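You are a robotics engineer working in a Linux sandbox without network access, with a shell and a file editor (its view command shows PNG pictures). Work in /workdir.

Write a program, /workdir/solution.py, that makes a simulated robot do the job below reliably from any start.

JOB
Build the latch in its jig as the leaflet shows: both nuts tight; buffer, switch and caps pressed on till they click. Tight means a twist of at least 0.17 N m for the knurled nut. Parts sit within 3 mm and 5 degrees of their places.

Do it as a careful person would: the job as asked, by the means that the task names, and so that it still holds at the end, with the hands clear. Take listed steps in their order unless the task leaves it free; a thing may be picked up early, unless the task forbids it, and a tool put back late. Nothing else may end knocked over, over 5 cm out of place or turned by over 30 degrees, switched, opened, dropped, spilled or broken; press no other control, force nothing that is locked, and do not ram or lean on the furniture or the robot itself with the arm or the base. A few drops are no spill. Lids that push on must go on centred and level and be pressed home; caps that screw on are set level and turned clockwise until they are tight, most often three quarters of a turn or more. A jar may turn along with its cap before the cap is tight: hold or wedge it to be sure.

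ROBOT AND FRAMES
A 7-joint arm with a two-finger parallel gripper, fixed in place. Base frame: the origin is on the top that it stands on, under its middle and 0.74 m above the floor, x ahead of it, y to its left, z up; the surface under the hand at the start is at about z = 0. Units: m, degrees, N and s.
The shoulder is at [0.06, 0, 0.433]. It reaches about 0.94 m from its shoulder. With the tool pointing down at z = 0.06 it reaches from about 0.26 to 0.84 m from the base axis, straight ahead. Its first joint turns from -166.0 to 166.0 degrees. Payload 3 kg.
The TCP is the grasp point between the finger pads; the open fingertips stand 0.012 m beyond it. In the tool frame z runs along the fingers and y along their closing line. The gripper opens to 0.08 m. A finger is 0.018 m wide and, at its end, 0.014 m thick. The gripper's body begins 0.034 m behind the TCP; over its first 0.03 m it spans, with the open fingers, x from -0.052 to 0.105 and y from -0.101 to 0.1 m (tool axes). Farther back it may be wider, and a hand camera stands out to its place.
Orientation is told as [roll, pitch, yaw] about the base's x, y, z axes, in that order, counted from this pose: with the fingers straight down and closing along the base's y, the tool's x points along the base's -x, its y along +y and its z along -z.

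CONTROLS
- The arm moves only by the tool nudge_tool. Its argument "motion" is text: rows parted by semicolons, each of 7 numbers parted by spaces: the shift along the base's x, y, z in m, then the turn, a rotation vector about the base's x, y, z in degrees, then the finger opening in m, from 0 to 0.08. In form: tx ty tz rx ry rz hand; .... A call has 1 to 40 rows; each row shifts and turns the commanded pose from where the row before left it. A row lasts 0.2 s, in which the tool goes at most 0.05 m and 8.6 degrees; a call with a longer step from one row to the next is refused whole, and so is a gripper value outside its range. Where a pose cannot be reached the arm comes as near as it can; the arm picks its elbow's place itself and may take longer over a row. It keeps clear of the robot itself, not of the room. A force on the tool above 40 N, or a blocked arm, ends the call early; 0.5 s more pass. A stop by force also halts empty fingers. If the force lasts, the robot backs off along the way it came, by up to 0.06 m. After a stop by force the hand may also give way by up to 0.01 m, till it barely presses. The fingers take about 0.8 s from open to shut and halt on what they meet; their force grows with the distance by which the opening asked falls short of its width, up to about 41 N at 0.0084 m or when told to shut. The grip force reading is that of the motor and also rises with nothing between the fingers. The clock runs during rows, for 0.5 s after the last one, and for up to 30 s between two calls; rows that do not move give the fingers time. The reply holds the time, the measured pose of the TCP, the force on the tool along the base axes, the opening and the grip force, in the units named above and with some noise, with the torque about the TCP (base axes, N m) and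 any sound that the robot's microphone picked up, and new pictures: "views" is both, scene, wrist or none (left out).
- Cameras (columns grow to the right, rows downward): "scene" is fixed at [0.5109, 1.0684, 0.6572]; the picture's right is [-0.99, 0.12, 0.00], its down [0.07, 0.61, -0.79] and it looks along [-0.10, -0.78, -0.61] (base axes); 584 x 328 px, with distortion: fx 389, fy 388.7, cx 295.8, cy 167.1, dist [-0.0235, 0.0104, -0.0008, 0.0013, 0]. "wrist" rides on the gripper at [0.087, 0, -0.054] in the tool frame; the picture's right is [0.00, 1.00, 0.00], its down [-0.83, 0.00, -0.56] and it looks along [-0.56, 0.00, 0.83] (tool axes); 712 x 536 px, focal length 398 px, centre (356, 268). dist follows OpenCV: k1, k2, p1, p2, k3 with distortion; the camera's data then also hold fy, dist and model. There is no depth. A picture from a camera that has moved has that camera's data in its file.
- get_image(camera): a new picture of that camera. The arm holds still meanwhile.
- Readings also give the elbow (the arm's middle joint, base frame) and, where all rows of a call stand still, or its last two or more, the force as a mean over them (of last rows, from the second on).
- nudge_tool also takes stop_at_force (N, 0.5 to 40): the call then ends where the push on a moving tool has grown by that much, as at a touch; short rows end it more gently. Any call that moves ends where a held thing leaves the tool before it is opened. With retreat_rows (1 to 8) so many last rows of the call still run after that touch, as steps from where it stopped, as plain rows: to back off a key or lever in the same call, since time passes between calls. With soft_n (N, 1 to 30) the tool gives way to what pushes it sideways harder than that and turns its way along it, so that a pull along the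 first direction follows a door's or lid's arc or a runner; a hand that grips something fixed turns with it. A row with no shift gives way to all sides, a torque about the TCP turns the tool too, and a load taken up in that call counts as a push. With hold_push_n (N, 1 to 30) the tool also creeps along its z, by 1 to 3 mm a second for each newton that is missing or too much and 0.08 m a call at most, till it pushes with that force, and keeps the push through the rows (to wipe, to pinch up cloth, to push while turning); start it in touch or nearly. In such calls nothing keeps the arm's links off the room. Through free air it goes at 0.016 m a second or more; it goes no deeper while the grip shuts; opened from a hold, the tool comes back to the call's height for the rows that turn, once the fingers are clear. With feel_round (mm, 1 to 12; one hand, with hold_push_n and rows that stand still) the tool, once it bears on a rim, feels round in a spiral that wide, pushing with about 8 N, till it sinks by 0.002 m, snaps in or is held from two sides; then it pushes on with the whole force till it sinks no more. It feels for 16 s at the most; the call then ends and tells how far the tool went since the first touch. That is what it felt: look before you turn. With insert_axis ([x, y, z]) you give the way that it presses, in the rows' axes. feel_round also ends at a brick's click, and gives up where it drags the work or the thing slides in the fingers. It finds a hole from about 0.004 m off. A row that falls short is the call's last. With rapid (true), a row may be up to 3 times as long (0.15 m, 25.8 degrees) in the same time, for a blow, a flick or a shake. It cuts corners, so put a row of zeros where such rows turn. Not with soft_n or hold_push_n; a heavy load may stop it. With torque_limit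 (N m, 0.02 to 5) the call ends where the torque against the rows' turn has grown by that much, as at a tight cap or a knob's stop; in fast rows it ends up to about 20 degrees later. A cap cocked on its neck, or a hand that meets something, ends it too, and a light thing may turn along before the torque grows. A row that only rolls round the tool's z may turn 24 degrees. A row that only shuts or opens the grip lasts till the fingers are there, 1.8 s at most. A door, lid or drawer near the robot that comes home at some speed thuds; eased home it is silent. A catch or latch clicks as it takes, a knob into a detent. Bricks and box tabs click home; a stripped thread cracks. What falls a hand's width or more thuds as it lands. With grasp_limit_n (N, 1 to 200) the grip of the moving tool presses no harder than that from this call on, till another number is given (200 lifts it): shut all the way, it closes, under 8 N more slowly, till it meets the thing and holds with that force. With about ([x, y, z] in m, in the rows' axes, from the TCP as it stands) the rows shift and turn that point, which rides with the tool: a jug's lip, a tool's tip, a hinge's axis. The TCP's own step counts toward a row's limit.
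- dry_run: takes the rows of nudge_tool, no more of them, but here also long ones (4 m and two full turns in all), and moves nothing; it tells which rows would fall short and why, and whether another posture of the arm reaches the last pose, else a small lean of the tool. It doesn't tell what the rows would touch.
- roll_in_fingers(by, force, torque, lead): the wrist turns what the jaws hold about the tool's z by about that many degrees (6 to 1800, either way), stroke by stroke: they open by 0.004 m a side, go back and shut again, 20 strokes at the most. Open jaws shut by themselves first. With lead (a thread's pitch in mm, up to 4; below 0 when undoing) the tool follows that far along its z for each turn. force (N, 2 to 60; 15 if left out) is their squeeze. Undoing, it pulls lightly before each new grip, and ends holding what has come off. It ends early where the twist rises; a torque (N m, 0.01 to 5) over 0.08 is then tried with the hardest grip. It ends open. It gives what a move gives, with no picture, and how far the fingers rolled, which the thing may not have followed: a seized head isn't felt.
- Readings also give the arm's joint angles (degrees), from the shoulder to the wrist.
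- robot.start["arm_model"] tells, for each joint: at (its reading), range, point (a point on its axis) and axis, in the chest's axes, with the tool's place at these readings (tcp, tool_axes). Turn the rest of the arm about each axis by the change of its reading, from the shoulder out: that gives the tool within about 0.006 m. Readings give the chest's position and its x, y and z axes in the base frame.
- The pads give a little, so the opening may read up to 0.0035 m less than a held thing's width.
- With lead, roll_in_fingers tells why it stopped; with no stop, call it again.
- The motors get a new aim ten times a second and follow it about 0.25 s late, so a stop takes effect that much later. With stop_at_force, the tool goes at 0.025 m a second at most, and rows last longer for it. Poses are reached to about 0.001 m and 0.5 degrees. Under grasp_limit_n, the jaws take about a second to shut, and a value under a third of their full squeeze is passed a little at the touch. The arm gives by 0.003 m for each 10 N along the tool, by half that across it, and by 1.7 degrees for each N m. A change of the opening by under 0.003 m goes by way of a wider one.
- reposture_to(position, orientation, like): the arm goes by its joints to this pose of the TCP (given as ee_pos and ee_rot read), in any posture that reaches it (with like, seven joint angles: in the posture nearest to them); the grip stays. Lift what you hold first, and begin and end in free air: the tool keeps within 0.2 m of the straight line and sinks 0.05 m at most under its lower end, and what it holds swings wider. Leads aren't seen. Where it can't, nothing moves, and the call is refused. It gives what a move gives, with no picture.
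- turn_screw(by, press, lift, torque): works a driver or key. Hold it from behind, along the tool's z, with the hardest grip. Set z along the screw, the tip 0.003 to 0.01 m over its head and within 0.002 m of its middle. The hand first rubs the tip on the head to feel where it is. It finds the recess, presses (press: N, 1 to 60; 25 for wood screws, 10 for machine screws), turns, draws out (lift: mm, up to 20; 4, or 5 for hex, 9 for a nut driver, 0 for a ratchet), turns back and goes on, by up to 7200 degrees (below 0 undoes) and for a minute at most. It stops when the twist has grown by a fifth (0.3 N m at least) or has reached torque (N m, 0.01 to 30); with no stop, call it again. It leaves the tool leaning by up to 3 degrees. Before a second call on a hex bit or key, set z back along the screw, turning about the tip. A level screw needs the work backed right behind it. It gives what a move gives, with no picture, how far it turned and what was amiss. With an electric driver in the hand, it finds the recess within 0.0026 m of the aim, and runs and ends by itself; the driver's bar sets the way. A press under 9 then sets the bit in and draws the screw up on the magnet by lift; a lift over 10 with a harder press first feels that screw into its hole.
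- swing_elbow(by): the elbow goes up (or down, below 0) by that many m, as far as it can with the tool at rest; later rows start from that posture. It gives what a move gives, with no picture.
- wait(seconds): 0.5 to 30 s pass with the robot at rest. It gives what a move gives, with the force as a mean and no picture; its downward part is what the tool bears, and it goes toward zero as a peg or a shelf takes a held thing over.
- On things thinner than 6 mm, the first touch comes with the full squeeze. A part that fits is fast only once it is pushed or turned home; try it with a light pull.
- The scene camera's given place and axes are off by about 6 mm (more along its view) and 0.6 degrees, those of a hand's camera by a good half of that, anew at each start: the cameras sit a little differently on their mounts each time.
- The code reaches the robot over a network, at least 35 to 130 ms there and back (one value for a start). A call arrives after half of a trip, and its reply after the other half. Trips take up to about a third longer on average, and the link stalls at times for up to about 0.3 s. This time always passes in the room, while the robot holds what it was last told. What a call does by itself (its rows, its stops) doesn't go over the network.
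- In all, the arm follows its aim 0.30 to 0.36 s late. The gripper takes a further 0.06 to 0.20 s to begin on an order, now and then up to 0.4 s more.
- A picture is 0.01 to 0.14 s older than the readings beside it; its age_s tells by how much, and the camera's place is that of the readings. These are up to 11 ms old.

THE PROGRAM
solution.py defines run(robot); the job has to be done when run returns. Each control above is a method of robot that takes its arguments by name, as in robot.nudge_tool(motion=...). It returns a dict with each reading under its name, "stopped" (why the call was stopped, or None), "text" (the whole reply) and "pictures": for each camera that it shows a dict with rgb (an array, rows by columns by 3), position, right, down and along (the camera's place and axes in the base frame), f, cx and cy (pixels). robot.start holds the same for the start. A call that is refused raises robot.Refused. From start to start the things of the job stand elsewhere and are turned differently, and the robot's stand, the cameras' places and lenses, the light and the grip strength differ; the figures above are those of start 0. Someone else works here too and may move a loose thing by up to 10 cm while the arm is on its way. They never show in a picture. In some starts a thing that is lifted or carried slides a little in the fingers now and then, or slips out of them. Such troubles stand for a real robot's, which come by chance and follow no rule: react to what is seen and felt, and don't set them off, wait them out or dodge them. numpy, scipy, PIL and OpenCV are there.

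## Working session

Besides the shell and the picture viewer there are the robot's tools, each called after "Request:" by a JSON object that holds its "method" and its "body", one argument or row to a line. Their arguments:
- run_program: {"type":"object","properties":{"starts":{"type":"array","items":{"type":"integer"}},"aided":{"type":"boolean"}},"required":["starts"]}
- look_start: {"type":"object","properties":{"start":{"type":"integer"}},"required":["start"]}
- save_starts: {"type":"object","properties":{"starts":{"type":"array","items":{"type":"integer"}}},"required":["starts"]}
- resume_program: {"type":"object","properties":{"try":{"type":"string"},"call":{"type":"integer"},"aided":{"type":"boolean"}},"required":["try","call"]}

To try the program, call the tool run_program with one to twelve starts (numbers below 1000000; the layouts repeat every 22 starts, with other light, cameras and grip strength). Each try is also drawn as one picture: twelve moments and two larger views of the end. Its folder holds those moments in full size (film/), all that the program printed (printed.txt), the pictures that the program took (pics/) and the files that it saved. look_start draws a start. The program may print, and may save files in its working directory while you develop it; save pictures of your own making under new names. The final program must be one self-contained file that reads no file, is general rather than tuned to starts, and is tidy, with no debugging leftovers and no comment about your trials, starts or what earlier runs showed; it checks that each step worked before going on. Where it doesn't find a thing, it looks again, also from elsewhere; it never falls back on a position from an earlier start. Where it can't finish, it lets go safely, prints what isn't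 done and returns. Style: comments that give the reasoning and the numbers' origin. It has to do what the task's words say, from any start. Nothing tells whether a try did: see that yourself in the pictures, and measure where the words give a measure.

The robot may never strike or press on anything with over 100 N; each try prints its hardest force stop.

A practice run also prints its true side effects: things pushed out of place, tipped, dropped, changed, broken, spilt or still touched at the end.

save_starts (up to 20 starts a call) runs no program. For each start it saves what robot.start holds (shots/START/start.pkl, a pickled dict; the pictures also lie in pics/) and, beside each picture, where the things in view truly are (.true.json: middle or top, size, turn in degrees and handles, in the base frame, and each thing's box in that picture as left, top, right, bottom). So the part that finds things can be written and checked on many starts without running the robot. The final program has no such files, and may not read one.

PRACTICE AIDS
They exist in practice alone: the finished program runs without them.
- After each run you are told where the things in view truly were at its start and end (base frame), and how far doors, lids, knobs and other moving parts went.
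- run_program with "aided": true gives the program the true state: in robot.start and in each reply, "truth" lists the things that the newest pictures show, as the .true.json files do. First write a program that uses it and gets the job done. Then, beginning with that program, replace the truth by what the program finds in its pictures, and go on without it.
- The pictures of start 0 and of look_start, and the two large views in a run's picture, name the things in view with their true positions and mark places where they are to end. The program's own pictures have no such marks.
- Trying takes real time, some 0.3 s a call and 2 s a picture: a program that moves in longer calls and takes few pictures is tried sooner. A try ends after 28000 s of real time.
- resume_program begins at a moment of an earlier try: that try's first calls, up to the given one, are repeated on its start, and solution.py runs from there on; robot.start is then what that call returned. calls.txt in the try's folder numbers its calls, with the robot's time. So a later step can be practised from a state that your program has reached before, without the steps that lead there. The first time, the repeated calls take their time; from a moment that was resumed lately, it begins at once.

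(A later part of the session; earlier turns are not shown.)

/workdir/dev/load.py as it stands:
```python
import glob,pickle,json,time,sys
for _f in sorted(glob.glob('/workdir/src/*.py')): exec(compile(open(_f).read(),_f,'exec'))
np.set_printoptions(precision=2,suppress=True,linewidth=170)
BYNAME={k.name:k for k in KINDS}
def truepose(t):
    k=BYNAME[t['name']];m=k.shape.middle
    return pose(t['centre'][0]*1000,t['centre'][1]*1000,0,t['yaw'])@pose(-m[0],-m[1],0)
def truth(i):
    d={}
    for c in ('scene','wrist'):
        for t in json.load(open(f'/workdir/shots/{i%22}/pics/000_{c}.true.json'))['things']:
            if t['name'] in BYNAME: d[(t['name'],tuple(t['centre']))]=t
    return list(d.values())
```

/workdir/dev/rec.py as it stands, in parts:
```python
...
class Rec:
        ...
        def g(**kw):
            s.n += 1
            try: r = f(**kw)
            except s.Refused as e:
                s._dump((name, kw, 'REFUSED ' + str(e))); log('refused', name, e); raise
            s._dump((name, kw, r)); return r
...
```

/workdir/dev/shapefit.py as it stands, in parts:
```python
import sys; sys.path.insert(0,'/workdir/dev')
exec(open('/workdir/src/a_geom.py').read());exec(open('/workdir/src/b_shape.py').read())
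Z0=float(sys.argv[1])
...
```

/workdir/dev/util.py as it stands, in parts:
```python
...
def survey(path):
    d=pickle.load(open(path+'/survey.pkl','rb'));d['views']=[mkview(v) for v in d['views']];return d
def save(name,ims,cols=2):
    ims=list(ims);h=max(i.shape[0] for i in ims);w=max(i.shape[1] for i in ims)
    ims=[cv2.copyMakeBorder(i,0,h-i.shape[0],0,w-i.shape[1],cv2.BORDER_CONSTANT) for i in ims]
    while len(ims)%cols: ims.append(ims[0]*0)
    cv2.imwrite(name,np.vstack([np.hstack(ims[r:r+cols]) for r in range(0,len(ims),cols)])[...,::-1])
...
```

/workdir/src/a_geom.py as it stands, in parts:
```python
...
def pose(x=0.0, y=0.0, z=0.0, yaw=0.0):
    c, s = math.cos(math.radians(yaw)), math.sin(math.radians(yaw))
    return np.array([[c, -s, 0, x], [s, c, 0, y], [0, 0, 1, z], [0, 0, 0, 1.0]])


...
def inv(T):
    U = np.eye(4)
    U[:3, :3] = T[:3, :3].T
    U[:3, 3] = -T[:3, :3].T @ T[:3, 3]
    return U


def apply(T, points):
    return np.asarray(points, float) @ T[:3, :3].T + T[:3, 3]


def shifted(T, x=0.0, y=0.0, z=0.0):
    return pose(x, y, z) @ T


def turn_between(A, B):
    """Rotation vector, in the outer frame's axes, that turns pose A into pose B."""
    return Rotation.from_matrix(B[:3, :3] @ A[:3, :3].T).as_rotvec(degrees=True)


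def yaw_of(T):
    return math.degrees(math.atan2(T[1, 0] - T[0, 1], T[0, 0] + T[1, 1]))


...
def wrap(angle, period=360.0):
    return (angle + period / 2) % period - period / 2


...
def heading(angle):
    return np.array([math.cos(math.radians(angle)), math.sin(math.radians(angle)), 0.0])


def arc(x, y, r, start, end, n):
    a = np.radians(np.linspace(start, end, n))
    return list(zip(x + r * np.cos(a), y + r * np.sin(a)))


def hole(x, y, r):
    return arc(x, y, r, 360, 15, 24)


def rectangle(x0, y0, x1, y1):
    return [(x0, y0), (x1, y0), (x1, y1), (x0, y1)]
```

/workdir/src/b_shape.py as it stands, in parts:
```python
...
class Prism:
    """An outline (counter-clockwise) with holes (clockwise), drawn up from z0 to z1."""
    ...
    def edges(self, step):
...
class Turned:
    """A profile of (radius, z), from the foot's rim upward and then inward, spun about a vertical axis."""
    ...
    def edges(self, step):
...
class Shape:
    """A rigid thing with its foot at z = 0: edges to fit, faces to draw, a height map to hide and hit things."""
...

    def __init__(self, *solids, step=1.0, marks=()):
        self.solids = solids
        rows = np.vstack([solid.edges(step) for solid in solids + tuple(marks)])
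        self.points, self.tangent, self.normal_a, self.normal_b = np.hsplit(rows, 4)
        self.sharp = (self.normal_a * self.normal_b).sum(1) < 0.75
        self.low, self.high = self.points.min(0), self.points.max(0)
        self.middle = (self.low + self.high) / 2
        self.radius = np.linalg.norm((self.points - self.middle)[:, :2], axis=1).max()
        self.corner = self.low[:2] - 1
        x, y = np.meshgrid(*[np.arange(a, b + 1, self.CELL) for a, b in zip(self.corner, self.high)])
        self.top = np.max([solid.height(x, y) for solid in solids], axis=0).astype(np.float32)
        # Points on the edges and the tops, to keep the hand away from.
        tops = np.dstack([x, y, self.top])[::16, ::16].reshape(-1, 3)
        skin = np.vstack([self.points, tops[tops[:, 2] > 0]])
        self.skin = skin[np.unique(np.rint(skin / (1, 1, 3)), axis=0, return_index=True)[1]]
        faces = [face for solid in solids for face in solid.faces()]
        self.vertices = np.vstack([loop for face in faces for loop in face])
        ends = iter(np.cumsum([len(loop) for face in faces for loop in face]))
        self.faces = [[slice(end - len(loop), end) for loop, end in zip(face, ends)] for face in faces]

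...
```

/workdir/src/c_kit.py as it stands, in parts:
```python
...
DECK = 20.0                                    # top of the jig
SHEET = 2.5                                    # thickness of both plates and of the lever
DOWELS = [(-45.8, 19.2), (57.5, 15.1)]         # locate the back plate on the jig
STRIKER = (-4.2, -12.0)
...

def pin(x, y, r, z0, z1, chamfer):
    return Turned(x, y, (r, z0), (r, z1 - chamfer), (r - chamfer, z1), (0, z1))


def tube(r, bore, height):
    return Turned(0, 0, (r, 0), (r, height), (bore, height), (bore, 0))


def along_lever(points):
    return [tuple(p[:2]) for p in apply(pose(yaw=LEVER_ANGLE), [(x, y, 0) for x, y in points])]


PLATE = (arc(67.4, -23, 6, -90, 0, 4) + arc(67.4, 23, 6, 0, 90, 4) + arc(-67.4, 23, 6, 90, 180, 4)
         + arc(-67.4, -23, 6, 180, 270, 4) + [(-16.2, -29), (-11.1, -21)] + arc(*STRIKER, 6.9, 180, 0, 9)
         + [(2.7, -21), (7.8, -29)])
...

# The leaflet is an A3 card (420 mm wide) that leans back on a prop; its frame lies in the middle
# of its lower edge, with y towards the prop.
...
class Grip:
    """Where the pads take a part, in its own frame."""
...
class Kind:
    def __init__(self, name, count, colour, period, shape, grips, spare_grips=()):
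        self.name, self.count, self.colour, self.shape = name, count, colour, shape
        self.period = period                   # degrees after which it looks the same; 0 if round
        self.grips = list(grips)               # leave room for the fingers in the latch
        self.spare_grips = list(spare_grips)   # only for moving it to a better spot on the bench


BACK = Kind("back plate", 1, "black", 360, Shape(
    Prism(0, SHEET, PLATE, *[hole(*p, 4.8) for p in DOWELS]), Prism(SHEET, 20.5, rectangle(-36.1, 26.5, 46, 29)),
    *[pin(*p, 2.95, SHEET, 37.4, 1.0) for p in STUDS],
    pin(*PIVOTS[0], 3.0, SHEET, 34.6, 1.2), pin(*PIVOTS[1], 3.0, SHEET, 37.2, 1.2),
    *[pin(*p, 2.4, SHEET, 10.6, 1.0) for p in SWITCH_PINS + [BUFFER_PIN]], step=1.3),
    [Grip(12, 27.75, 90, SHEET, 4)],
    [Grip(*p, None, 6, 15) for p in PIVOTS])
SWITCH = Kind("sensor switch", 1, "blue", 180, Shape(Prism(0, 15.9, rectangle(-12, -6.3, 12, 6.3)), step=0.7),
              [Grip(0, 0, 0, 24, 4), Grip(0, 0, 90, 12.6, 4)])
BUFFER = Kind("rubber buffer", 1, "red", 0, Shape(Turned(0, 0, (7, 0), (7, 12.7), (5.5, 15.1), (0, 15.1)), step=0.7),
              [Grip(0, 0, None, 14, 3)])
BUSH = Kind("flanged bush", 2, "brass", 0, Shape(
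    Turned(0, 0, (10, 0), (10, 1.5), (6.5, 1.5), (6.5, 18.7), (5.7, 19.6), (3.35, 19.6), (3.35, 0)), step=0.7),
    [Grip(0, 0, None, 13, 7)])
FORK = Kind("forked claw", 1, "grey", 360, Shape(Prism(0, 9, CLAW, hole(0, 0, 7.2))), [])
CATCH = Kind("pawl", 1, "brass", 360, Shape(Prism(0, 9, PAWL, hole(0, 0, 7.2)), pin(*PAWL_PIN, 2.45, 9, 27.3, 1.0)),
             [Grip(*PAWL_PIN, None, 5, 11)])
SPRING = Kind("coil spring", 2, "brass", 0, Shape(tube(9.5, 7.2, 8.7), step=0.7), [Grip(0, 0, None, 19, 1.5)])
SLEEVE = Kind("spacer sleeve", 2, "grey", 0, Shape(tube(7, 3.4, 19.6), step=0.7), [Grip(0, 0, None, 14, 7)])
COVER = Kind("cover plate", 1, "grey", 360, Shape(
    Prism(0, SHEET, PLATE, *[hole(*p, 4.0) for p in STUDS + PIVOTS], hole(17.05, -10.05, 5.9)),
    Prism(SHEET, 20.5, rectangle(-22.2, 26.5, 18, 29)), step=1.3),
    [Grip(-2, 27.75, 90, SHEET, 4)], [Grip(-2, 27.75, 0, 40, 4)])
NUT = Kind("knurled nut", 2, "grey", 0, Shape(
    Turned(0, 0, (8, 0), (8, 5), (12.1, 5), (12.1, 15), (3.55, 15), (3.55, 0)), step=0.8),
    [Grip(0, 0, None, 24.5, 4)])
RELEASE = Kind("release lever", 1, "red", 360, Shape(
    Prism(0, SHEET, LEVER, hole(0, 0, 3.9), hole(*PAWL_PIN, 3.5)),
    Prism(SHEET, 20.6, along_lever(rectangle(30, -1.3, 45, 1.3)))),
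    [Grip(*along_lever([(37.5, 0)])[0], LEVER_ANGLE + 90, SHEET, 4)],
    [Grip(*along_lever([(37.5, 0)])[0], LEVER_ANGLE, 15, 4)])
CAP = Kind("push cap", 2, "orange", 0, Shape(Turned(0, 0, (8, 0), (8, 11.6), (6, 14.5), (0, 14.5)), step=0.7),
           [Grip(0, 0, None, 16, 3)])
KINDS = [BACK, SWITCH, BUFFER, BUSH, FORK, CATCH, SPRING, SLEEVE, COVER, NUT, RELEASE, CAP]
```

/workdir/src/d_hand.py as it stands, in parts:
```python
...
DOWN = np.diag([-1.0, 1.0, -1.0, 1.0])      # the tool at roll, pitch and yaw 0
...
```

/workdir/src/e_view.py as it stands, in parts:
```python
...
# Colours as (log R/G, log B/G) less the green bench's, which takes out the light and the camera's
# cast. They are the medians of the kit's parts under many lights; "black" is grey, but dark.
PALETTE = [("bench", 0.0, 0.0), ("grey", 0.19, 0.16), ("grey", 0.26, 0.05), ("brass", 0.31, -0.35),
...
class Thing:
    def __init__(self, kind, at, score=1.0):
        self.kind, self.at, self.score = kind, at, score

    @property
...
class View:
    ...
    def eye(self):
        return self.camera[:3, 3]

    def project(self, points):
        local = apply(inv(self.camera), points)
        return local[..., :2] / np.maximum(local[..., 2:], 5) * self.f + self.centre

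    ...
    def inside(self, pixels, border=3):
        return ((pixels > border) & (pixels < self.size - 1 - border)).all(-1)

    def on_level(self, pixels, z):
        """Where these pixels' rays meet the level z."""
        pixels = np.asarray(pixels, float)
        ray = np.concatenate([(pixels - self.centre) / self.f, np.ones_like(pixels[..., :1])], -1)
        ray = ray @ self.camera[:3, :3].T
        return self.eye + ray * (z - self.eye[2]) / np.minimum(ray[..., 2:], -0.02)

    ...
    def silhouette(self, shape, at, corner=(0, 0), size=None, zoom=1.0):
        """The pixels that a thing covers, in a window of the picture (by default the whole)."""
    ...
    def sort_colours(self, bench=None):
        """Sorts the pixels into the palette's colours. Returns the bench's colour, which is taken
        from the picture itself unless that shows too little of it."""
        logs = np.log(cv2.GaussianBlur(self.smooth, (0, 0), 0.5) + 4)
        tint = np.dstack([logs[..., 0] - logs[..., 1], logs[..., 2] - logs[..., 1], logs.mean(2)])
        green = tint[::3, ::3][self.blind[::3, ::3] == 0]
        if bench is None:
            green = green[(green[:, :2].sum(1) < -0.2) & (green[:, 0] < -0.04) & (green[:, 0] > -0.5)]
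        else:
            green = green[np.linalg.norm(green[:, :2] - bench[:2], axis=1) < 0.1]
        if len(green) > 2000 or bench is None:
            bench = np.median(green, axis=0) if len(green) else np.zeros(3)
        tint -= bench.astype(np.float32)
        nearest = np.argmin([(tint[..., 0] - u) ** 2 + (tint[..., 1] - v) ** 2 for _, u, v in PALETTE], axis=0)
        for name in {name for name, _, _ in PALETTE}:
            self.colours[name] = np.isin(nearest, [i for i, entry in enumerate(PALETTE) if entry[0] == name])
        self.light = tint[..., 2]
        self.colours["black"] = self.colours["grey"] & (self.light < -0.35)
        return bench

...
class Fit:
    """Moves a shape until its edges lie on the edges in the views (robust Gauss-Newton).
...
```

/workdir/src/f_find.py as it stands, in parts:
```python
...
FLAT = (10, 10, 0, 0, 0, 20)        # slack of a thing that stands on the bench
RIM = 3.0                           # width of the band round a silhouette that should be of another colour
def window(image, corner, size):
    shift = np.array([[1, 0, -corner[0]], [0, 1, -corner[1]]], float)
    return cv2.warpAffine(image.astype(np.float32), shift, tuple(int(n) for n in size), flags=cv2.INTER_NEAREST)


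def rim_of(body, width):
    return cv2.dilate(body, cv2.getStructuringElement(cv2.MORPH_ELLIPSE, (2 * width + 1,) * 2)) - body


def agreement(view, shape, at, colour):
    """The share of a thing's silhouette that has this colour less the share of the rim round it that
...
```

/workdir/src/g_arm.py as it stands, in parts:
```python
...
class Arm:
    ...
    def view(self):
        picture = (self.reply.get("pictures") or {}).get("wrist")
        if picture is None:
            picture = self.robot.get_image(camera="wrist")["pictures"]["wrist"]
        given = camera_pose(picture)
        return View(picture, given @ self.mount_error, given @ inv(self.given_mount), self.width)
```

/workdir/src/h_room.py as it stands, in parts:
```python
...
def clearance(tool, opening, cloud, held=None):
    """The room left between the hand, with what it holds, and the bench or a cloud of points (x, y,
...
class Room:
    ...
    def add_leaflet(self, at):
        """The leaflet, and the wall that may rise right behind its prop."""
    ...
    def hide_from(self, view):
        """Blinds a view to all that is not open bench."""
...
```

```bash
cd /workdir; python3 - <<'EOF'
import re
s=open('src/c_kit.py').read()
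a=s.index('DOWELS =');b=s.index('def pin(')
s=s[:a]+'''DOWELS = [(-45, 19), (57, 15)]                 # locate the back plate on the jig
STRIKER = (-4, -12)
STUDS = [(-61, 9), (60, -13)]
PIVOTS = [(-28, 2), (30, 6)]
BUFFER_PIN = (-4, 17)
SWITCH_PINS = [(-62, -17), (-50, -17)]
PAWL_PIN = (-13, -16)                          # from the pawl's pivot
LEVER_ANGLE = 50.9                             # the line from the pawl's pin through its pivot
LABEL = (-45, -50.15, 45, -37.15)


'''+s[b:]
a=s.index('PLATE = (');b=s.index('# The leaflet is')
s=s[:a]+'''PLATE = (arc(66.8, -22.8, 6, -90, 0, 4) + arc(66.8, 22.8, 6, 0, 90, 4) + arc(-66.8, 22.8, 6, 90, 180, 4)
         + arc(-66.8, -22.8, 6, 180, 270, 4) + [(-15.8, -28.8), (-10.8, -20.8)] + arc(*STRIKER, 6.8, 180, 0, 9)
         + [(2.8, -20.8), (7.8, -28.8)])
CLAW = [(-13.5, -0.2), (-11.6, -9.1), (-2.9, -18.6), (6.3, -25.8), (16.2, -28.8), (35.9, -28.6), (37.7, -25.9),
        (37.9, -20.2), (22.1, -20.2), (18.9, -18.1), (17.5, -13.8), (18.7, -9.9), (21.7, -7.7), (33.0, -7.2),
        (34.6, -5.2), (32.0, 0.8), (17.9, 5.8), (8.8, 11.9), (0.0, 13.8), (-8.8, 9.7)]
PAWL = arc(0, 0, 11.75, 0, 160, 10) + [(-18.1, -13.3), (-26.7, -13.3), (-26.9, -16.6), (-21.9, -21.8),
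                                       (-11.2, -21.7), (8.9, -8.1), (15.9, -9.7), (17.7, -4.0)]
LEVER = along_lever(arc(-20.6, 0, 6.2, 98, 262, 9) + arc(0, 0, 9.2, 262, 273, 2)
                    + arc(40.1, 0, 6.9, 273, 447, 9) + arc(0, 0, 9.2, 87, 98, 2))

# The jig's edges are rounded, so only its outlines count, and those lie 0.3 mm inside the block.
JIG = Shape(Prism(0.3, DECK - 0.3, rectangle(-104.5, -51.55, 104.5, 51.55)), pin(*STRIKER, 4.95, DECK, 37, 1.7),
            *[pin(*p, 3.95, DECK, 29, 1.7) for p in DOWELS],
            marks=[Prism(DECK + 0.35, DECK + 0.4, rectangle(*LABEL))], step=1.5, creases=False)

'''+s[b:]
a=s.index('BACK = Kind');
s=s[:a]+'''BACK = Kind("back plate", 1, "black", 360, Shape(
    Prism(0, SHEET, PLATE, *[hole(*p, 4.75) for p in DOWELS]), Prism(SHEET, 20.5, rectangle(-35.7, 26.3, 45.6, 28.8)),
    *[pin(*p, 2.9, SHEET, 37.2, 1.0) for p in STUDS],
    pin(*PIVOTS[0], 2.95, SHEET, 34.3, 1.2), pin(*PIVOTS[1], 2.95, SHEET, 37.2, 1.2),
    *[pin(*p, 2.4, SHEET, 10.3, 0.6) for p in SWITCH_PINS + [BUFFER_PIN]], step=1.3),
    [Grip(12, 27.55, 90, SHEET, 4)],
    [Grip(*p, None, 6, 15) for p in PIVOTS])
SWITCH = Kind("sensor switch", 1, "blue", 180, Shape(Prism(0, 15.7, rectangle(-11.8, -6.3, 11.8, 6.3)), step=0.7),
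              [Grip(0, 0, 0, 24, 4), Grip(0, 0, 90, 12.6, 4)])
BUFFER = Kind("rubber buffer", 1, "red", 0,
              Shape(Turned(0, 0, (6.95, 0), (6.95, 12.5), (5.45, 15), (0, 15)), step=0.7), [Grip(0, 0, None, 14, 3)])
BUSH = Kind("flanged bush", 2, "brass", 0, Shape(
    Turned(0, 0, (9.9, 0), (9.9, 1.4), (6.45, 1.4), (6.45, 18.5), (5.6, 19.4), (3.3, 19.4), (3.3, 0)), step=0.7),
    [Grip(0, 0, None, 13, 7)])
FORK = Kind("forked claw", 1, "grey", 360, Shape(Prism(0, 8.8, CLAW, hole(0, 0, 7.05))), [])
CATCH = Kind("pawl", 1, "brass", 360, Shape(Prism(0, 8.8, PAWL, hole(0, 0, 7.05)), pin(*PAWL_PIN, 2.45, 8.8, 27, 1.1)),
             [Grip(*PAWL_PIN, None, 5, 11)])
SPRING = Kind("coil spring", 2, "brass", 0, Shape(tube(9.45, 7.1, 8.4), step=0.7), [Grip(0, 0, None, 19, 1.5)])
SLEEVE = Kind("spacer sleeve", 2, "grey", 0, Shape(tube(7, 3.3, 19.3), step=0.7), [Grip(0, 0, None, 14, 7)])
COVER = Kind("cover plate", 1, "grey", 360, Shape(
    Prism(0, SHEET, PLATE, *[hole(*p, 3.95) for p in STUDS + PIVOTS], hole(*np.add(PIVOTS[1], PAWL_PIN), 5.85)),
    Prism(SHEET, 20.5, rectangle(-22, 26.5, 17.8, 28.8)), step=1.3),
    [Grip(-2, 27.65, 90, SHEET, 4)], [Grip(-2, 27.65, 0, 40, 4)])
NUT = Kind("knurled nut", 2, "grey", 0, Shape(
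    Turned(0, 0, (8, 0), (8, 5), (12, 5), (12, 14.8), (3.5, 14.8), (3.5, 0)), step=0.8),
    [Grip(0, 0, None, 24.5, 4)])
RELEASE = Kind("release lever", 1, "red", 360, Shape(
    Prism(0, SHEET, LEVER, hole(0, 0, 3.85), hole(*PAWL_PIN, 3.4)),
    Prism(SHEET, 20.5, along_lever(rectangle(29.6, -1.3, 44.4, 1.3)))),
    [Grip(*along_lever([(37, 0)])[0], LEVER_ANGLE + 90, SHEET, 4)],
    [Grip(*along_lever([(37, 0)])[0], LEVER_ANGLE, 15, 4)])
CAP = Kind("push cap", 2, "orange", 0,
           Shape(Turned(0, 0, (7.95, 0), (7.95, 11.4), (5.9, 14.4), (0, 14.4)), step=0.7), [Grip(0, 0, None, 16, 3)])
KINDS = [BACK, SWITCH, BUFFER, BUSH, FORK, CATCH, SPRING, SLEEVE, COVER, NUT, RELEASE, CAP]
'''
open('src/c_kit.py','w').write(s)
s=open('src/b_shape.py').read()
s=s.replace("step=1.0, marks=()):","step=1.0, marks=(), creases=True):").replace("self.sharp = (self.normal_a * self.normal_b).sum(1) < 0.75","self.sharp = ((self.normal_a * self.normal_b).sum(1) < 0.75) & creases")
open('src/b_shape.py','w').write(s)
EOF
cat >> src/f_find.py <<'EOF'


def settle(view, kind, at, coarse=2.5):
    """Fits a thing that stands within about `coarse` mm of this pose, and scores it by colour and edges."""
    scale = view.scale(apply(at, kind.shape.middle))
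    reaches = [max(1.5, round(r * scale)) for r in (coarse, 0.7 * coarse, 0.4 * coarse, 0.5, 0.5)]
    fit = Fit([view], kind.shape, at, FLAT[:5] + (FLAT[5] if kind.period else 0,), reaches=reaches)
    colour, in_sight = agreement(view, kind.shape, fit.at, view.colours[kind.colour])
    return Thing(kind, fit.at, (2 * colour + fit.support) / 3 if in_sight > 0.5 else 0.0, scale * in_sight ** 2)


def match_silhouette(view, kind, blob, corner, size):
    """Poses at which a kind's silhouette covers this blob well and leaves a rim free round it."""
    shape = kind.shape
    place = view.on_level(corner + size / 2, shape.middle[2])
    scale = view.scale(place)
    zoom = min(1.0, 22 / (shape.radius * scale))
    half = np.full(2, round((math.hypot(shape.radius, shape.middle[2]) * 1.3 + RIM) * scale))
    spare = half + 2
    seen, colour = (cv2.resize(window(image, corner - spare, size + 2 * spare), None, fx=zoom, fy=zoom,
                               interpolation=cv2.INTER_AREA) for image in (1 - view.blind, blob))
    origin = view.project(place) - half
    best = []
    for yaw in np.arange(0, max(kind.period, 1), 7.5):
        at = pose(*place[:2], 0, yaw) @ pose(*-shape.middle[:2])
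        body = view.silhouette(shape, at, origin, np.rint(2 * half * zoom).astype(int), zoom)
        rim = rim_of(body, max(1, round(RIM * scale * zoom)))
        # A blind pixel counts as half a match.
        weights = body / np.float32(body.sum() + 1) - rim / np.float32(rim.sum() + 1)
        scores = cv2.matchTemplate(colour + 0.5 * (1 - seen), weights.astype(np.float32), cv2.TM_CCORR)
        for _ in range(1 if kind.period else 2):
            _, score, _, peak = cv2.minMaxLoc(scores)
            middle = view.on_level(corner - spare + np.array(peak) / zoom + half, shape.middle[2])
            best.append((score, shifted(at, *(middle - place))))
            cv2.circle(scores, peak, round(1.4 * shape.radius * scale * zoom), -1, -1)
    best.sort(key=lambda entry: -entry[0])
    # The runner-up is tried as well: for a plate, that is the one turned about the other way.
    other = [entry for entry in best[1:] if not kind.period or abs(wrap(yaw_of(inv(best[0][1]) @ entry[1]), kind.period)) > 40]
    return [at for score, at in best[:1] + other[:1] if score > 0.3]


def find_things(view, kinds):
    """The things of these kinds that stand on the open bench in a view."""
    candidates = []
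    for colour in sorted({kind.colour for kind in kinds}):
        mask = cv2.morphologyEx((view.colours[colour] & (view.blind == 0)).astype(np.uint8), cv2.MORPH_OPEN, np.ones((2, 2)))
        count, _, boxes, middles = cv2.connectedComponentsWithStats(cv2.dilate(mask, np.ones((3, 3))))
        for i in range(1, count):
            scale = view.scale(view.on_level(middles[i], 5))
            extent, area = np.linalg.norm(boxes[i, 2:4]) / scale, boxes[i, 4] / scale ** 2
            for kind in kinds:
                if (kind.colour == colour and scale > 0.7 and extent > 1.2 * kind.shape.radius
                        and area > 0.3 * kind.shape.area):
                    candidates += [settle(view, kind, at) for at in
                                   match_silhouette(view, kind, view.colours[colour] & (view.blind == 0), boxes[i, :2], boxes[i, 2:4])]
    found, taken = [], np.zeros_like(view.blind)
    # Where two explanations overlap the better wins, and the larger if they are about as good.
    for thing in sorted(candidates, key=lambda thing: -thing.score - 0.002 * thing.kind.shape.radius):
        body = view.silhouette(thing.kind.shape, thing.at)
        if thing.score > 0.5 and (body & taken).sum() < 0.4 * body.sum():
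            found.append(thing)
            taken |= body
    return found
EOF
python3 - <<'EOF'
s=open('/workdir/src/e_view.py').read()
s=s.replace('''    def __init__(self, kind, at, score=1.0):
        self.kind, self.at, self.score = kind, at, score
''','''    """A part at a pose, with how well it matched the picture (0 to 1) and how closely it was seen (pixels a mm)."""

    def __init__(self, kind, at, score=1.0, detail=0.0):
        self.kind, self.at, self.score, self.detail = kind, at, score, detail
''')
open('/workdir/src/e_view.py','w').write(s)
s=open('/workdir/src/b_shape.py').read()
s=s.replace('''        # Points on the edges''','''        self.area = (self.top > 0).sum() * self.CELL ** 2
        # Points on the edges''')
open('/workdir/src/b_shape.py','w').write(s)
EOF
cat > dev/t_find.py <<'EOF'
exec(open('/workdir/dev/util.py').read())
import collections
def alltruth(i):
    T=truth(i);return T
def prep(path):
    d=survey(path);V=d['views']
    for v in V: v.camera=v.camera.copy()
    f=Fit(V[:d['n0']],JIG,pose(*d['jig'][:2,3],0,yaw_of(d['jig'])),(10,10,.3,0,0,3),reaches=(8,6,4,3,2,2),mount_slack=(5,5,5,.6,.6,.6))
    for v in V[d['n0']:]: v.camera=v.camera@f.mount
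    M=d['mount']@f.mount;print(path,f.at[:3,3],round(yaw_of(f.at),2),M[:3,3],turn_between(np.eye(4),M),round(f.support,2))
    R=Room();R.jig=f.at;R.add_leaflet(d['leaflet'])
    return d,V,R
if __name__=='__main__':
  stat=collections.defaultdict(list);bad=[]
  for st in map(int,sys.argv[1:]):
    d,V,R=prep(f'/workdir/runs/011_start{st}');T=alltruth(st);b=d['bench'];t0=time.time();hit=collections.Counter()
    for n,v in enumerate(V):
        v.sort_colours(b);R.hide_from(v)
        F=find_things(v,KINDS);got=set()
        for f in F:
            ds=[np.linalg.norm(np.array(t['centre'][:2])*1000-f.middle[:2]) for t in T];j=int(np.argmin(ds));t=T[j]
            dy=wrap(yaw_of(f.at)-t['yaw'],f.kind.period) if f.kind.period else 0
            if ds[j]<4 and t['name']==f.kind.name and abs(dy)<8: stat[f.kind.name].append((f.score,ds[j],f.detail));got.add(j);hit[j]+=1
            else: bad.append((st,n,f.kind.name,round(f.score,2),round(f.detail,1),f.middle[:2].round(),t['name'],round(ds[j]),round(dy)))
        for j,t in enumerate(T):
            k=BYNAME[t['name']];at=truepose(t)
            if j not in got and v.scale(at[:3,3])>0.95 and v.inside(v.project(at[:3,3])) and agreement(v,k.shape,at,v.colours[k.colour])[1]>0.8:
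                print('miss',st,n,k.name,round(v.scale(at[:3,3]),1),np.round(agreement(v,k.shape,at,v.colours[k.colour]),2),round(settle(v,k,at).score,2),v.project(at[:3,3]).round())
    print(st,'never',[T[j]['name'] for j in range(len(T)) if not hit[j]],len(T),round((time.time()-t0)/len(V),2))
  for k,a in stat.items(): a=np.array(a);print(k,len(a),np.percentile(a[:,0],[0,10,50]),'err',np.percentile(a[:,1],[50,100]))
  for b in bad: print(*b)
EOF
python3 dev/t_find.py 0 2 3 2>&1 | tail -70
```

```text
miss 0 8 back plate 1.4 [0.24 1.  ] 0.44 [126. 258.]
miss 0 11 knurled nut 1.3 [0.68 0.91] 0.7 [497. 510.]
miss 0 13 back plate 1.3 [0.52 0.89] 0.59 [331. 487.]
0 never [] 16 0.37
/workdir/runs/011_start2 [480.6  225.89   0.35] -135.04 [ 2.78 -2.69 -4.92] [ 0.14 -0.03 -0.23] 0.84
miss 2 9 back plate 1.3 [0.46 0.82] 0.58 [101. 345.]
2 never [] 16 0.37
/workdir/runs/011_start3 [179.7  500.23   0.5 ] -89.83 [-1.17  0.63  3.04] [0.33 0.16 0.11] 0.8
miss 3 2 back plate 1.2 [0.68 1.  ] 0.76 [332. 414.]
3 never [] 16 0.45
spacer sleeve 46 [0.67 0.82 0.89] err [0.83 1.9 ]
push cap 22 [0.73 0.85 0.88] err [0.94 2.17]
flanged bush 43 [0.76 0.83 0.89] err [0.92 2.45]
forked claw 19 [0.73 0.79 0.81] err [1.08 2.21]
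sensor switch 20 [0.8  0.84 0.91] err [0.62 1.36]
coil spring 37 [0.78 0.81 0.86] err [0.9  2.08]
pawl 12 [0.8  0.82 0.84] err [0.53 2.47]
rubber buffer 21 [0.83 0.9  0.94] err [0.93 2.17]
cover plate 17 [0.72 0.78 0.83] err [0.85 2.27]
knurled nut 28 [0.65 0.68 0.76] err [0.78 2.42]
release lever 14 [0.77 0.82 0.9 ] err [0.77 2.08]
back plate 9 [0.75 0.76 0.82] err [0.76 1.33]
0 0 spacer sleeve 0.65 0.6 [729. 277.] forked claw 99 0
0 0 spacer sleeve 0.5 0.6 [795. 243.] forked claw 168 0
0 2 forked claw 0.51 1.4 [452. 492.] back plate 56 -66
0 3 push cap 0.86 1.3 [333. 475.] spacer sleeve 89 0
0 3 knurled nut 0.56 0.5 [473. 547.] back plate 16 0
0 4 flanged bush 0.54 1.1 [364. 332.] pawl 12 0
0 6 push cap 0.92 1.9 [333. 474.] spacer sleeve 88 0
0 6 back plate 0.51 0.5 [77. -9.] release lever 233 144
0 8 cover plate 0.68 1.4 [457. 549.] back plate 1 0
0 9 push cap 0.68 1.4 [332. 473.] spacer sleeve 88 0
0 11 knurled nut 0.69 0.5 [449.  93.] knurled nut 10 0
0 13 cover plate 0.68 1.1 [457. 549.] back plate 1 0
0 13 push cap 0.67 0.9 [332. 474.] spacer sleeve 88 0
0 14 push cap 0.68 1.7 [333. 474.] spacer sleeve 88 0
0 15 knurled nut 0.72 0.5 [438.  80.] knurled nut 7 0
0 15 spacer sleeve 0.59 0.9 [728. 278.] forked claw 98 0
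0 15 spacer sleeve 0.53 1.2 [806. 232.] forked claw 181 0
2 2 forked claw 0.52 0.8 [751. 426.] back plate 52 -146
2 4 spacer sleeve 0.57 0.5 [364. 274.] knurled nut 7 0
2 5 push cap 0.74 1.1 [314.  50.] coil spring 82 0
2 6 knurled nut 0.63 0.2 [140. 224.] forked claw 11 0
2 8 push cap 0.87 1.4 [314.  49.] coil spring 82 0
2 9 cover plate 0.73 0.9 [793. 396.] back plate 0 0
2 11 push cap 0.79 1.4 [315.  51.] coil spring 81 0
2 12 flanged bush 0.64 0.4 [267. 160.] coil spring 3 0
2 14 push cap 0.88 0.5 [314.  51.] coil spring 81 0
2 14 rubber buffer 0.6 1.4 [ 392. -126.] release lever 29 0
2 15 push cap 0.87 1.5 [315.  50.] coil spring 81 0
2 19 cover plate 0.64 0.5 [792. 395.] back plate 1 0
3 0 push cap 0.96 2.1 [144. 644.] spacer sleeve 46 0
3 0 cover plate 0.55 0.6 [282. 474.] cover plate 5 -1
3 2 push cap 0.9 1.6 [143. 644.] spacer sleeve 46 0
3 2 cover plate 0.64 1.2 [132. 769.] back plate 5 -180
3 3 push cap 0.88 1.1 [143. 644.] spacer sleeve 46 0
3 4 push cap 0.93 2.2 [144. 644.] spacer sleeve 46 0
3 7 flanged bush 0.54 0.4 [ 26. 227.] pawl 14 0
3 8 push cap 0.87 1.3 [144. 643.] spacer sleeve 46 0
3 9 push cap 0.9 1.5 [145. 643.] spacer sleeve 47 0
3 9 spacer sleeve 0.51 1.6 [148. 699.] back plate 67 0
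3 12 push cap 0.89 1.6 [144. 643.] spacer sleeve 46 0
3 13 push cap 0.88 1.3 [143. 643.] spacer sleeve 45 0
3 14 cover plate 0.74 0.8 [132. 764.] back plate 1 0
3 14 push cap 0.85 0.6 [143. 642.] spacer sleeve 45 0
3 14 sensor switch 0.56 0.2 [ 56. 636.] sensor switch 4 -50
3 17 push cap 0.82 1.4 [144. 643.] spacer sleeve 45 0
3 18 coil spring 0.71 0.4 [ 10. 663.] flanged bush 1 0
3 19 push cap 0.91 0.8 [144. 643.] spacer sleeve 46 0
3 19 cover plate 0.57 0.3 [132. 764.] back plate 1 -179
```

```bash
cd /workdir; cat > /tmp/t.py <<'EOF'
src=open('/workdir/dev/t_find.py').read();exec(src[:src.index("if __name__")])
S=collections.defaultdict(list);ims=[]
for st in (0,2,3,8,16,21):
    d,V,R=prep(f'/workdir/runs/011_start{st}');T=truth(st)
    for n,v in enumerate(V):
        v.sort_colours(d['bench']);R.hide_from(v)
        for t in T:
            k=BYNAME[t['name']];at=truepose(t)
            if k.colour in('grey','black') and v.scale(at[:3,3])>0.9 and v.inside(v.project(at[:3,3])):
                a=agreement(v,k.shape,at,v.colours['grey'])
                if a[1]>0.8:
                    b=v.silhouette(k.shape,at)>0;L=v.light[b&(v.blind==0)]
                    S[k.name].append((np.median(L),np.percentile(L,20),a[0]))
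                    if k is BACK:
                        o=settle(v,COVER,at);p=settle(v,BACK,at)
                        f=Fit([v],BACK.shape,p.at,FLAT,reaches=(2,2));g=Fit([v],COVER.shape,o.at,FLAT,reaches=(2,2))
                        S['sup back/cover on back'].append((f.support,g.support,f.support-g.support))
                        if np.median(L)>-0.4: u=v.project(at[:3,3]).astype(int);ims.append(np.dstack([window(v.rgb[...,i],u-130,(260,260)) for i in range(3)]).astype(np.uint8))
                    if k is COVER:
                        o=settle(v,COVER,at);p=settle(v,BACK,at)
                        f=Fit([v],BACK.shape,p.at,FLAT,reaches=(2,2));g=Fit([v],COVER.shape,o.at,FLAT,reaches=(2,2))
                        S['sup back/cover on cover'].append((f.support,g.support,f.support-g.support))
for k,a in S.items(): a=np.array(a);print(k,len(a),*[np.percentile(a[:,i],[0,10,50,90,100]) for i in range(3)])
save('/tmp/c3.png',ims[:8],4)
EOF
python3 /tmp/t.py
```

```text
/workdir/runs/011_start0 [480.69 296.59   0.6 ] -135.04 [3.66 0.32 1.36] [-0.1   0.01 -0.03] 0.85
/workdir/runs/011_start2 [480.6  225.89   0.35] -135.04 [ 2.78 -2.69 -4.92] [ 0.14 -0.03 -0.23] 0.84
/workdir/runs/011_start3 [179.7  500.23   0.5 ] -89.83 [-1.17  0.63  3.04] [0.33 0.16 0.11] 0.8
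/workdir/runs/011_start8 [480.64  84.89   0.26] -134.96 [ 0.03  2.38 -1.06] [-0.24 -0.12  0.28] 0.82
/workdir/runs/011_start16 [410.17 -85.12  -0.12] -44.91 [-2.21  1.37  2.87] [ 0.13  0.03 -0.38] 0.89
/workdir/runs/011_start21 [551.45 225.89   0.41] -135.03 [-2.9   3.62  4.57] [-0.2   0.09  0.11] 0.83
forked claw 29 [-0.48 -0.15  0.17  0.71  0.92] [-0.95 -0.8  -0.64  0.17  0.57] [0.53 0.61 0.69 0.88 0.91]
spacer sleeve 77 [-0.31 -0.17  0.14  0.51  0.75] [-0.67 -0.51 -0.21  0.12  0.2 ] [0.52 0.74 0.81 0.92 0.96]
cover plate 23 [0.13 0.35 0.53 0.77 0.9 ] [-0.09  0.22  0.38  0.66  0.8 ] [0.68 0.76 0.85 0.93 0.95]
sup back/cover on cover 23 [0.25 0.33 0.39 0.53 0.56] [0.55 0.62 0.76 0.9  0.92] [-0.45 -0.4  -0.35 -0.27 -0.24]
knurled nut 43 [-0.33 -0.02  0.36  0.77  0.94] [-0.84 -0.82 -0.52 -0.17  0.51] [0.44 0.5  0.7  0.82 0.87]
back plate 19 [-0.96 -0.95 -0.66 -0.51 -0.17] [-1.47 -1.29 -1.07 -0.84 -0.63] [0.72 0.81 0.91 0.95 0.95]
sup back/cover on back 19 [0.65 0.7  0.8  0.87 0.89] [0.56 0.57 0.63 0.66 0.77] [0.02 0.09 0.18 0.24 0.24]
```

View /tmp/c3.png

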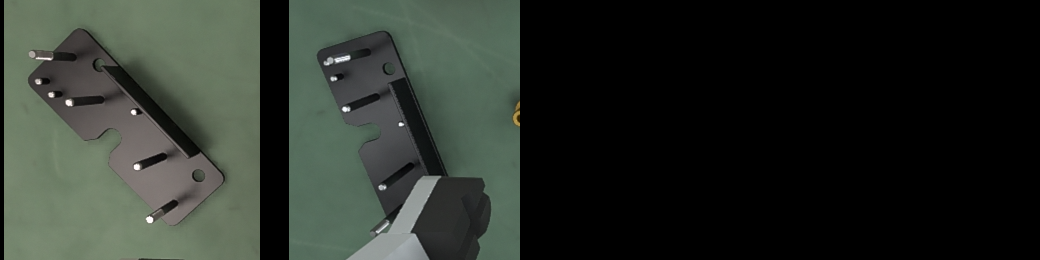

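```bash
cd /workdir; python3 - <<'EOF'
s=open('src/c_kit.py').read()
s=s.replace('''    def __init__(self, name, count, colour, period, shape, grips, spare_grips=()):
        self.name, self.count, self.colour, self.shape = name, count, colour, shape
''','''    def __init__(self, name, count, colour, period, shape, grips, spare_grips=(), dark=None):
        self.name, self.count, self.colour, self.shape = name, count, colour, shape
        self.dark = dark                       # tells the two plates apart, which share an outline
''')
s=s.replace('"back plate", 1, "black"','"back plate", 1, "grey"').replace("[Grip(*p, None, 6, 15) for p in PIVOTS])","[Grip(*p, None, 6, 15) for p in PIVOTS], dark=True)").replace("[Grip(-2, 27.65, 0, 40, 4)])","[Grip(-2, 27.65, 0, 40, 4)], dark=False)")
open('src/c_kit.py','w').write(s)
s=open('src/e_view.py').read()
s=s.replace('''        self.colours["black"] = self.colours["grey"] & (self.light < -0.35)
''','').replace('''They are the medians of the kit's parts under many lights; "black" is grey, but dark.''','''They are the medians of the kit's parts under many lights; black counts as grey.''')
open('src/e_view.py','w').write(s)
s=open('src/f_find.py').read()
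s=s.replace('''    return Thing(kind, fit.at, (2 * colour + fit.support) / 3 if in_sight > 0.5 else 0.0, scale * in_sight ** 2)
''','''    if in_sight < 0.5:
        return Thing(kind, fit.at, 0.0)
    score = (2 * colour + fit.support) / 3
    if kind.dark is not None:
        # Glare may lighten most of the black plate, but its darkest fifth stays far below the bench.
        light = view.light[view.silhouette(kind.shape, fit.at) > view.blind]
        score -= 0.15 * (len(light) == 0 or (np.percentile(light, 20) < -0.35) != kind.dark)
    return Thing(kind, fit.at, score, scale * in_sight ** 2)
''')
open('src/f_find.py','w').write(s)
EOF
cat > /tmp/t.py <<'EOF'
exec(open('/workdir/dev/util.py').read())
R=Room();R.fixed=[];R.jig=pose()
R.fitted=[Thing(BACK,pose(0,0,20)),Thing(SWITCH,pose(-56,-17,22.5)),Thing(BUFFER,pose(-4,17,22.5))]+[Thing(BUSH,pose(*p,22.5)) for p in PIVOTS]
cloud=R.cloud();C=np.array(CLAW);sh=FORK.shape
x,y=np.meshgrid(*[np.arange(a,b+1,.25) for a,b in zip(sh.corner,sh.high)]);m=sh.top>0;com=np.array([x[m].mean(),y[m].mean()]);print(com,sh.area)
Q=np.roll(C,-1,0);P=(C[:,None]+(Q-C)[:,None]*np.linspace(0,1,60)[:,None]).reshape(-1,2)
res=[]
for ang in range(0,180,2):
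    d=heading(ang)[:2];n=np.array([-d[1],d[0]])
    for off in np.arange(-26,20,1.):
        s=P@n-off;k=np.abs(s)<8.5
        if k.sum()<10: continue
        t=P[k]@d;a,b=t.min(),t.max()
        ia=s[k][t<a+.25];ib=s[k][t>b-.25]
        skew=max(0,max(ia.min(),ib.min())-min(ia.max(),ib.max()))
        if np.abs(ia).min()>7 or np.abs(ib).min()>7: continue
        c=d*(a+b)/2+n*off;w=b-a
        if math.degrees(math.atan2(skew,w))>9: continue
        cl=[clearance(pose(-28,2,24)@pose(*c,tip+12,ang-90+fl)@DOWN,w+3.2,cloud) for tip in (2,4,5.5,8,10) for fl in (0,)]
        res.append((ang,off,*c,w,skew,(ia.mean()+ib.mean())/2+off-com@n,ia.mean(),ib.mean(),*cl))
res=np.array(res)
for j in (9,10,11,12,13):
    print('tip',j);print(res[np.argsort(-res[:,j])[:5]])
print(res[(res[:,5]<1)&(np.abs(res[:,7]+res[:,8])<1.5)][:,:9])
EOF
python3 /tmp/t.py
```

```text
[11.35 -8.94] 1160.5625
tip 9
[[ 50.   -26.    21.63 -14.67  37.02   1.95  -7.46   6.29   1.91   0.81   0.81   0.81   0.81   0.81]
 [ 48.   -25.    20.81 -14.25  37.33   2.61  -6.45   6.61   1.66   0.65   0.65   0.65   0.65   0.65]
 [ 44.   -23.    19.22 -13.42  38.14   4.93  -4.28   7.61   1.2    0.65   0.65   0.65   0.65   0.65]
 [ 46.   -24.    20.01 -13.83  37.71   4.08  -5.28   7.26   1.44   0.59   0.59   0.59   0.59   0.59]
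 [ 42.   -22.    18.45 -13.    38.61   5.37  -3.43   7.68   0.98   0.09   0.09   0.09   0.09   0.09]]
tip 10
[[ 50.   -26.    21.63 -14.67  37.02   1.95  -7.46   6.29   1.91   0.81   0.81   0.81   0.81   0.81]
 [ 48.   -25.    20.81 -14.25  37.33   2.61  -6.45   6.61   1.66   0.65   0.65   0.65   0.65   0.65]
 [ 44.   -23.    19.22 -13.42  38.14   4.93  -4.28   7.61   1.2    0.65   0.65   0.65   0.65   0.65]
 [ 46.   -24.    20.01 -13.83  37.71   4.08  -5.28   7.26   1.44   0.59   0.59   0.59   0.59   0.59]
 [ 42.   -22.    18.45 -13.    38.61   5.37  -3.43   7.68   0.98   0.09   0.09   0.09   0.09   0.09]]
tip 11
[[ 50.   -26.    21.63 -14.67  37.02   1.95  -7.46   6.29   1.91   0.81   0.81   0.81   0.81   0.81]
 [ 48.   -25.    20.81 -14.25  37.33   2.61  -6.45   6.61   1.66   0.65   0.65   0.65   0.65   0.65]
 [ 44.   -23.    19.22 -13.42  38.14   4.93  -4.28   7.61   1.2    0.65   0.65   0.65   0.65   0.65]
 [ 46.   -24.    20.01 -13.83  37.71   4.08  -5.28   7.26   1.44   0.59   0.59   0.59   0.59   0.59]
 [158.    -9.    13.54   4.24  46.13   2.72  -9.21   1.19   6.45  -3.3   -1.3    0.2    1.01   1.01]]
tip 12
[[140.    -1.    13.25  -9.81  58.86   0.    -1.48  -1.26  -0.59  -3.3   -1.3    0.2    2.7    3.15]
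 [136.     0.    11.73 -11.33  58.76   2.65  -1.46  -4.98  -0.84  -3.3   -1.3    0.2    2.7    2.83]
 [136.     1.    11.04 -12.05  58.76   2.65  -1.46  -5.98  -1.84  -3.3   -1.3    0.2    2.7    3.2 ]
 [134.     1.    10.54 -12.36  58.6    4.68  -1.51  -7.46  -1.46  -3.3   -1.3    0.2    2.7    3.04]
 [144.    -3.    15.13  -7.28  58.68   0.03  -1.54   3.36   0.68  -3.3   -1.3    0.2    2.7    2.83]]
tip 13
[[136.     1.    11.04 -12.05  58.76   2.65  -1.46  -5.98  -1.84  -3.3   -1.3    0.2    2.7    3.2 ]
 [138.     0.    12.18 -10.97  58.85   0.77  -1.44  -3.56  -1.22  -3.3   -1.3    0.2    2.7    3.18]
 [140.    -1.    13.25  -9.81  58.86   0.    -1.48  -1.26  -0.59  -3.3   -1.3    0.2    2.7    3.15]
 [142.    -2.    14.23  -8.58  58.8    0.    -1.63   0.82   0.04  -3.3   -1.3    0.2    2.7    3.1 ]
 [134.     1.    10.54 -12.36  58.6    4.68  -1.51  -7.46  -1.46  -3.3   -1.3    0.2    2.7    3.04]]
[[ 64.   -14.    11.21  -8.96  34.58   0.    -0.53  -3.11   1.81]
 [ 66.   -17.    14.01 -10.33  34.54   0.    -3.12   0.27  -0.53]
 [ 68.   -20.    16.88 -11.6   34.25   0.    -5.54   3.59  -2.42]
 [138.    -3.    14.19  -8.74  58.85   0.77  -1.44  -0.56   1.78]
 [138.    -2.    13.52  -9.48  58.85   0.77  -1.44  -1.56   0.78]
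 [140.    -2.    13.89  -9.04  58.86   0.    -1.48  -0.26   0.41]
 [142.    -2.    14.23  -8.58  58.8    0.    -1.63   0.82   0.04]
 [142.    -1.    13.61  -9.37  58.8    0.    -1.63  -0.18  -0.96]
 [144.    -1.    13.95  -8.9   58.68   0.03  -1.54   1.36  -1.32]
 [154.     4.    13.11 -10.85  57.4    0.     1.16   3.45  -3.02]
 [154.     5.    12.68 -11.75  57.38   0.     1.44   2.45  -3.46]
 [172.     1.    10.58  -2.5   48.33   0.62  -6.04  -0.58   1.04]
 [174.     1.    10.61  -2.12  48.36   0.    -6.07   0.62   0.65]
 [174.     2.    10.51  -3.12  48.36   0.    -6.07  -0.38  -0.35]
 [176.     2.    10.55  -2.74  48.33   0.5   -6.08   0.84  -0.74]]
```

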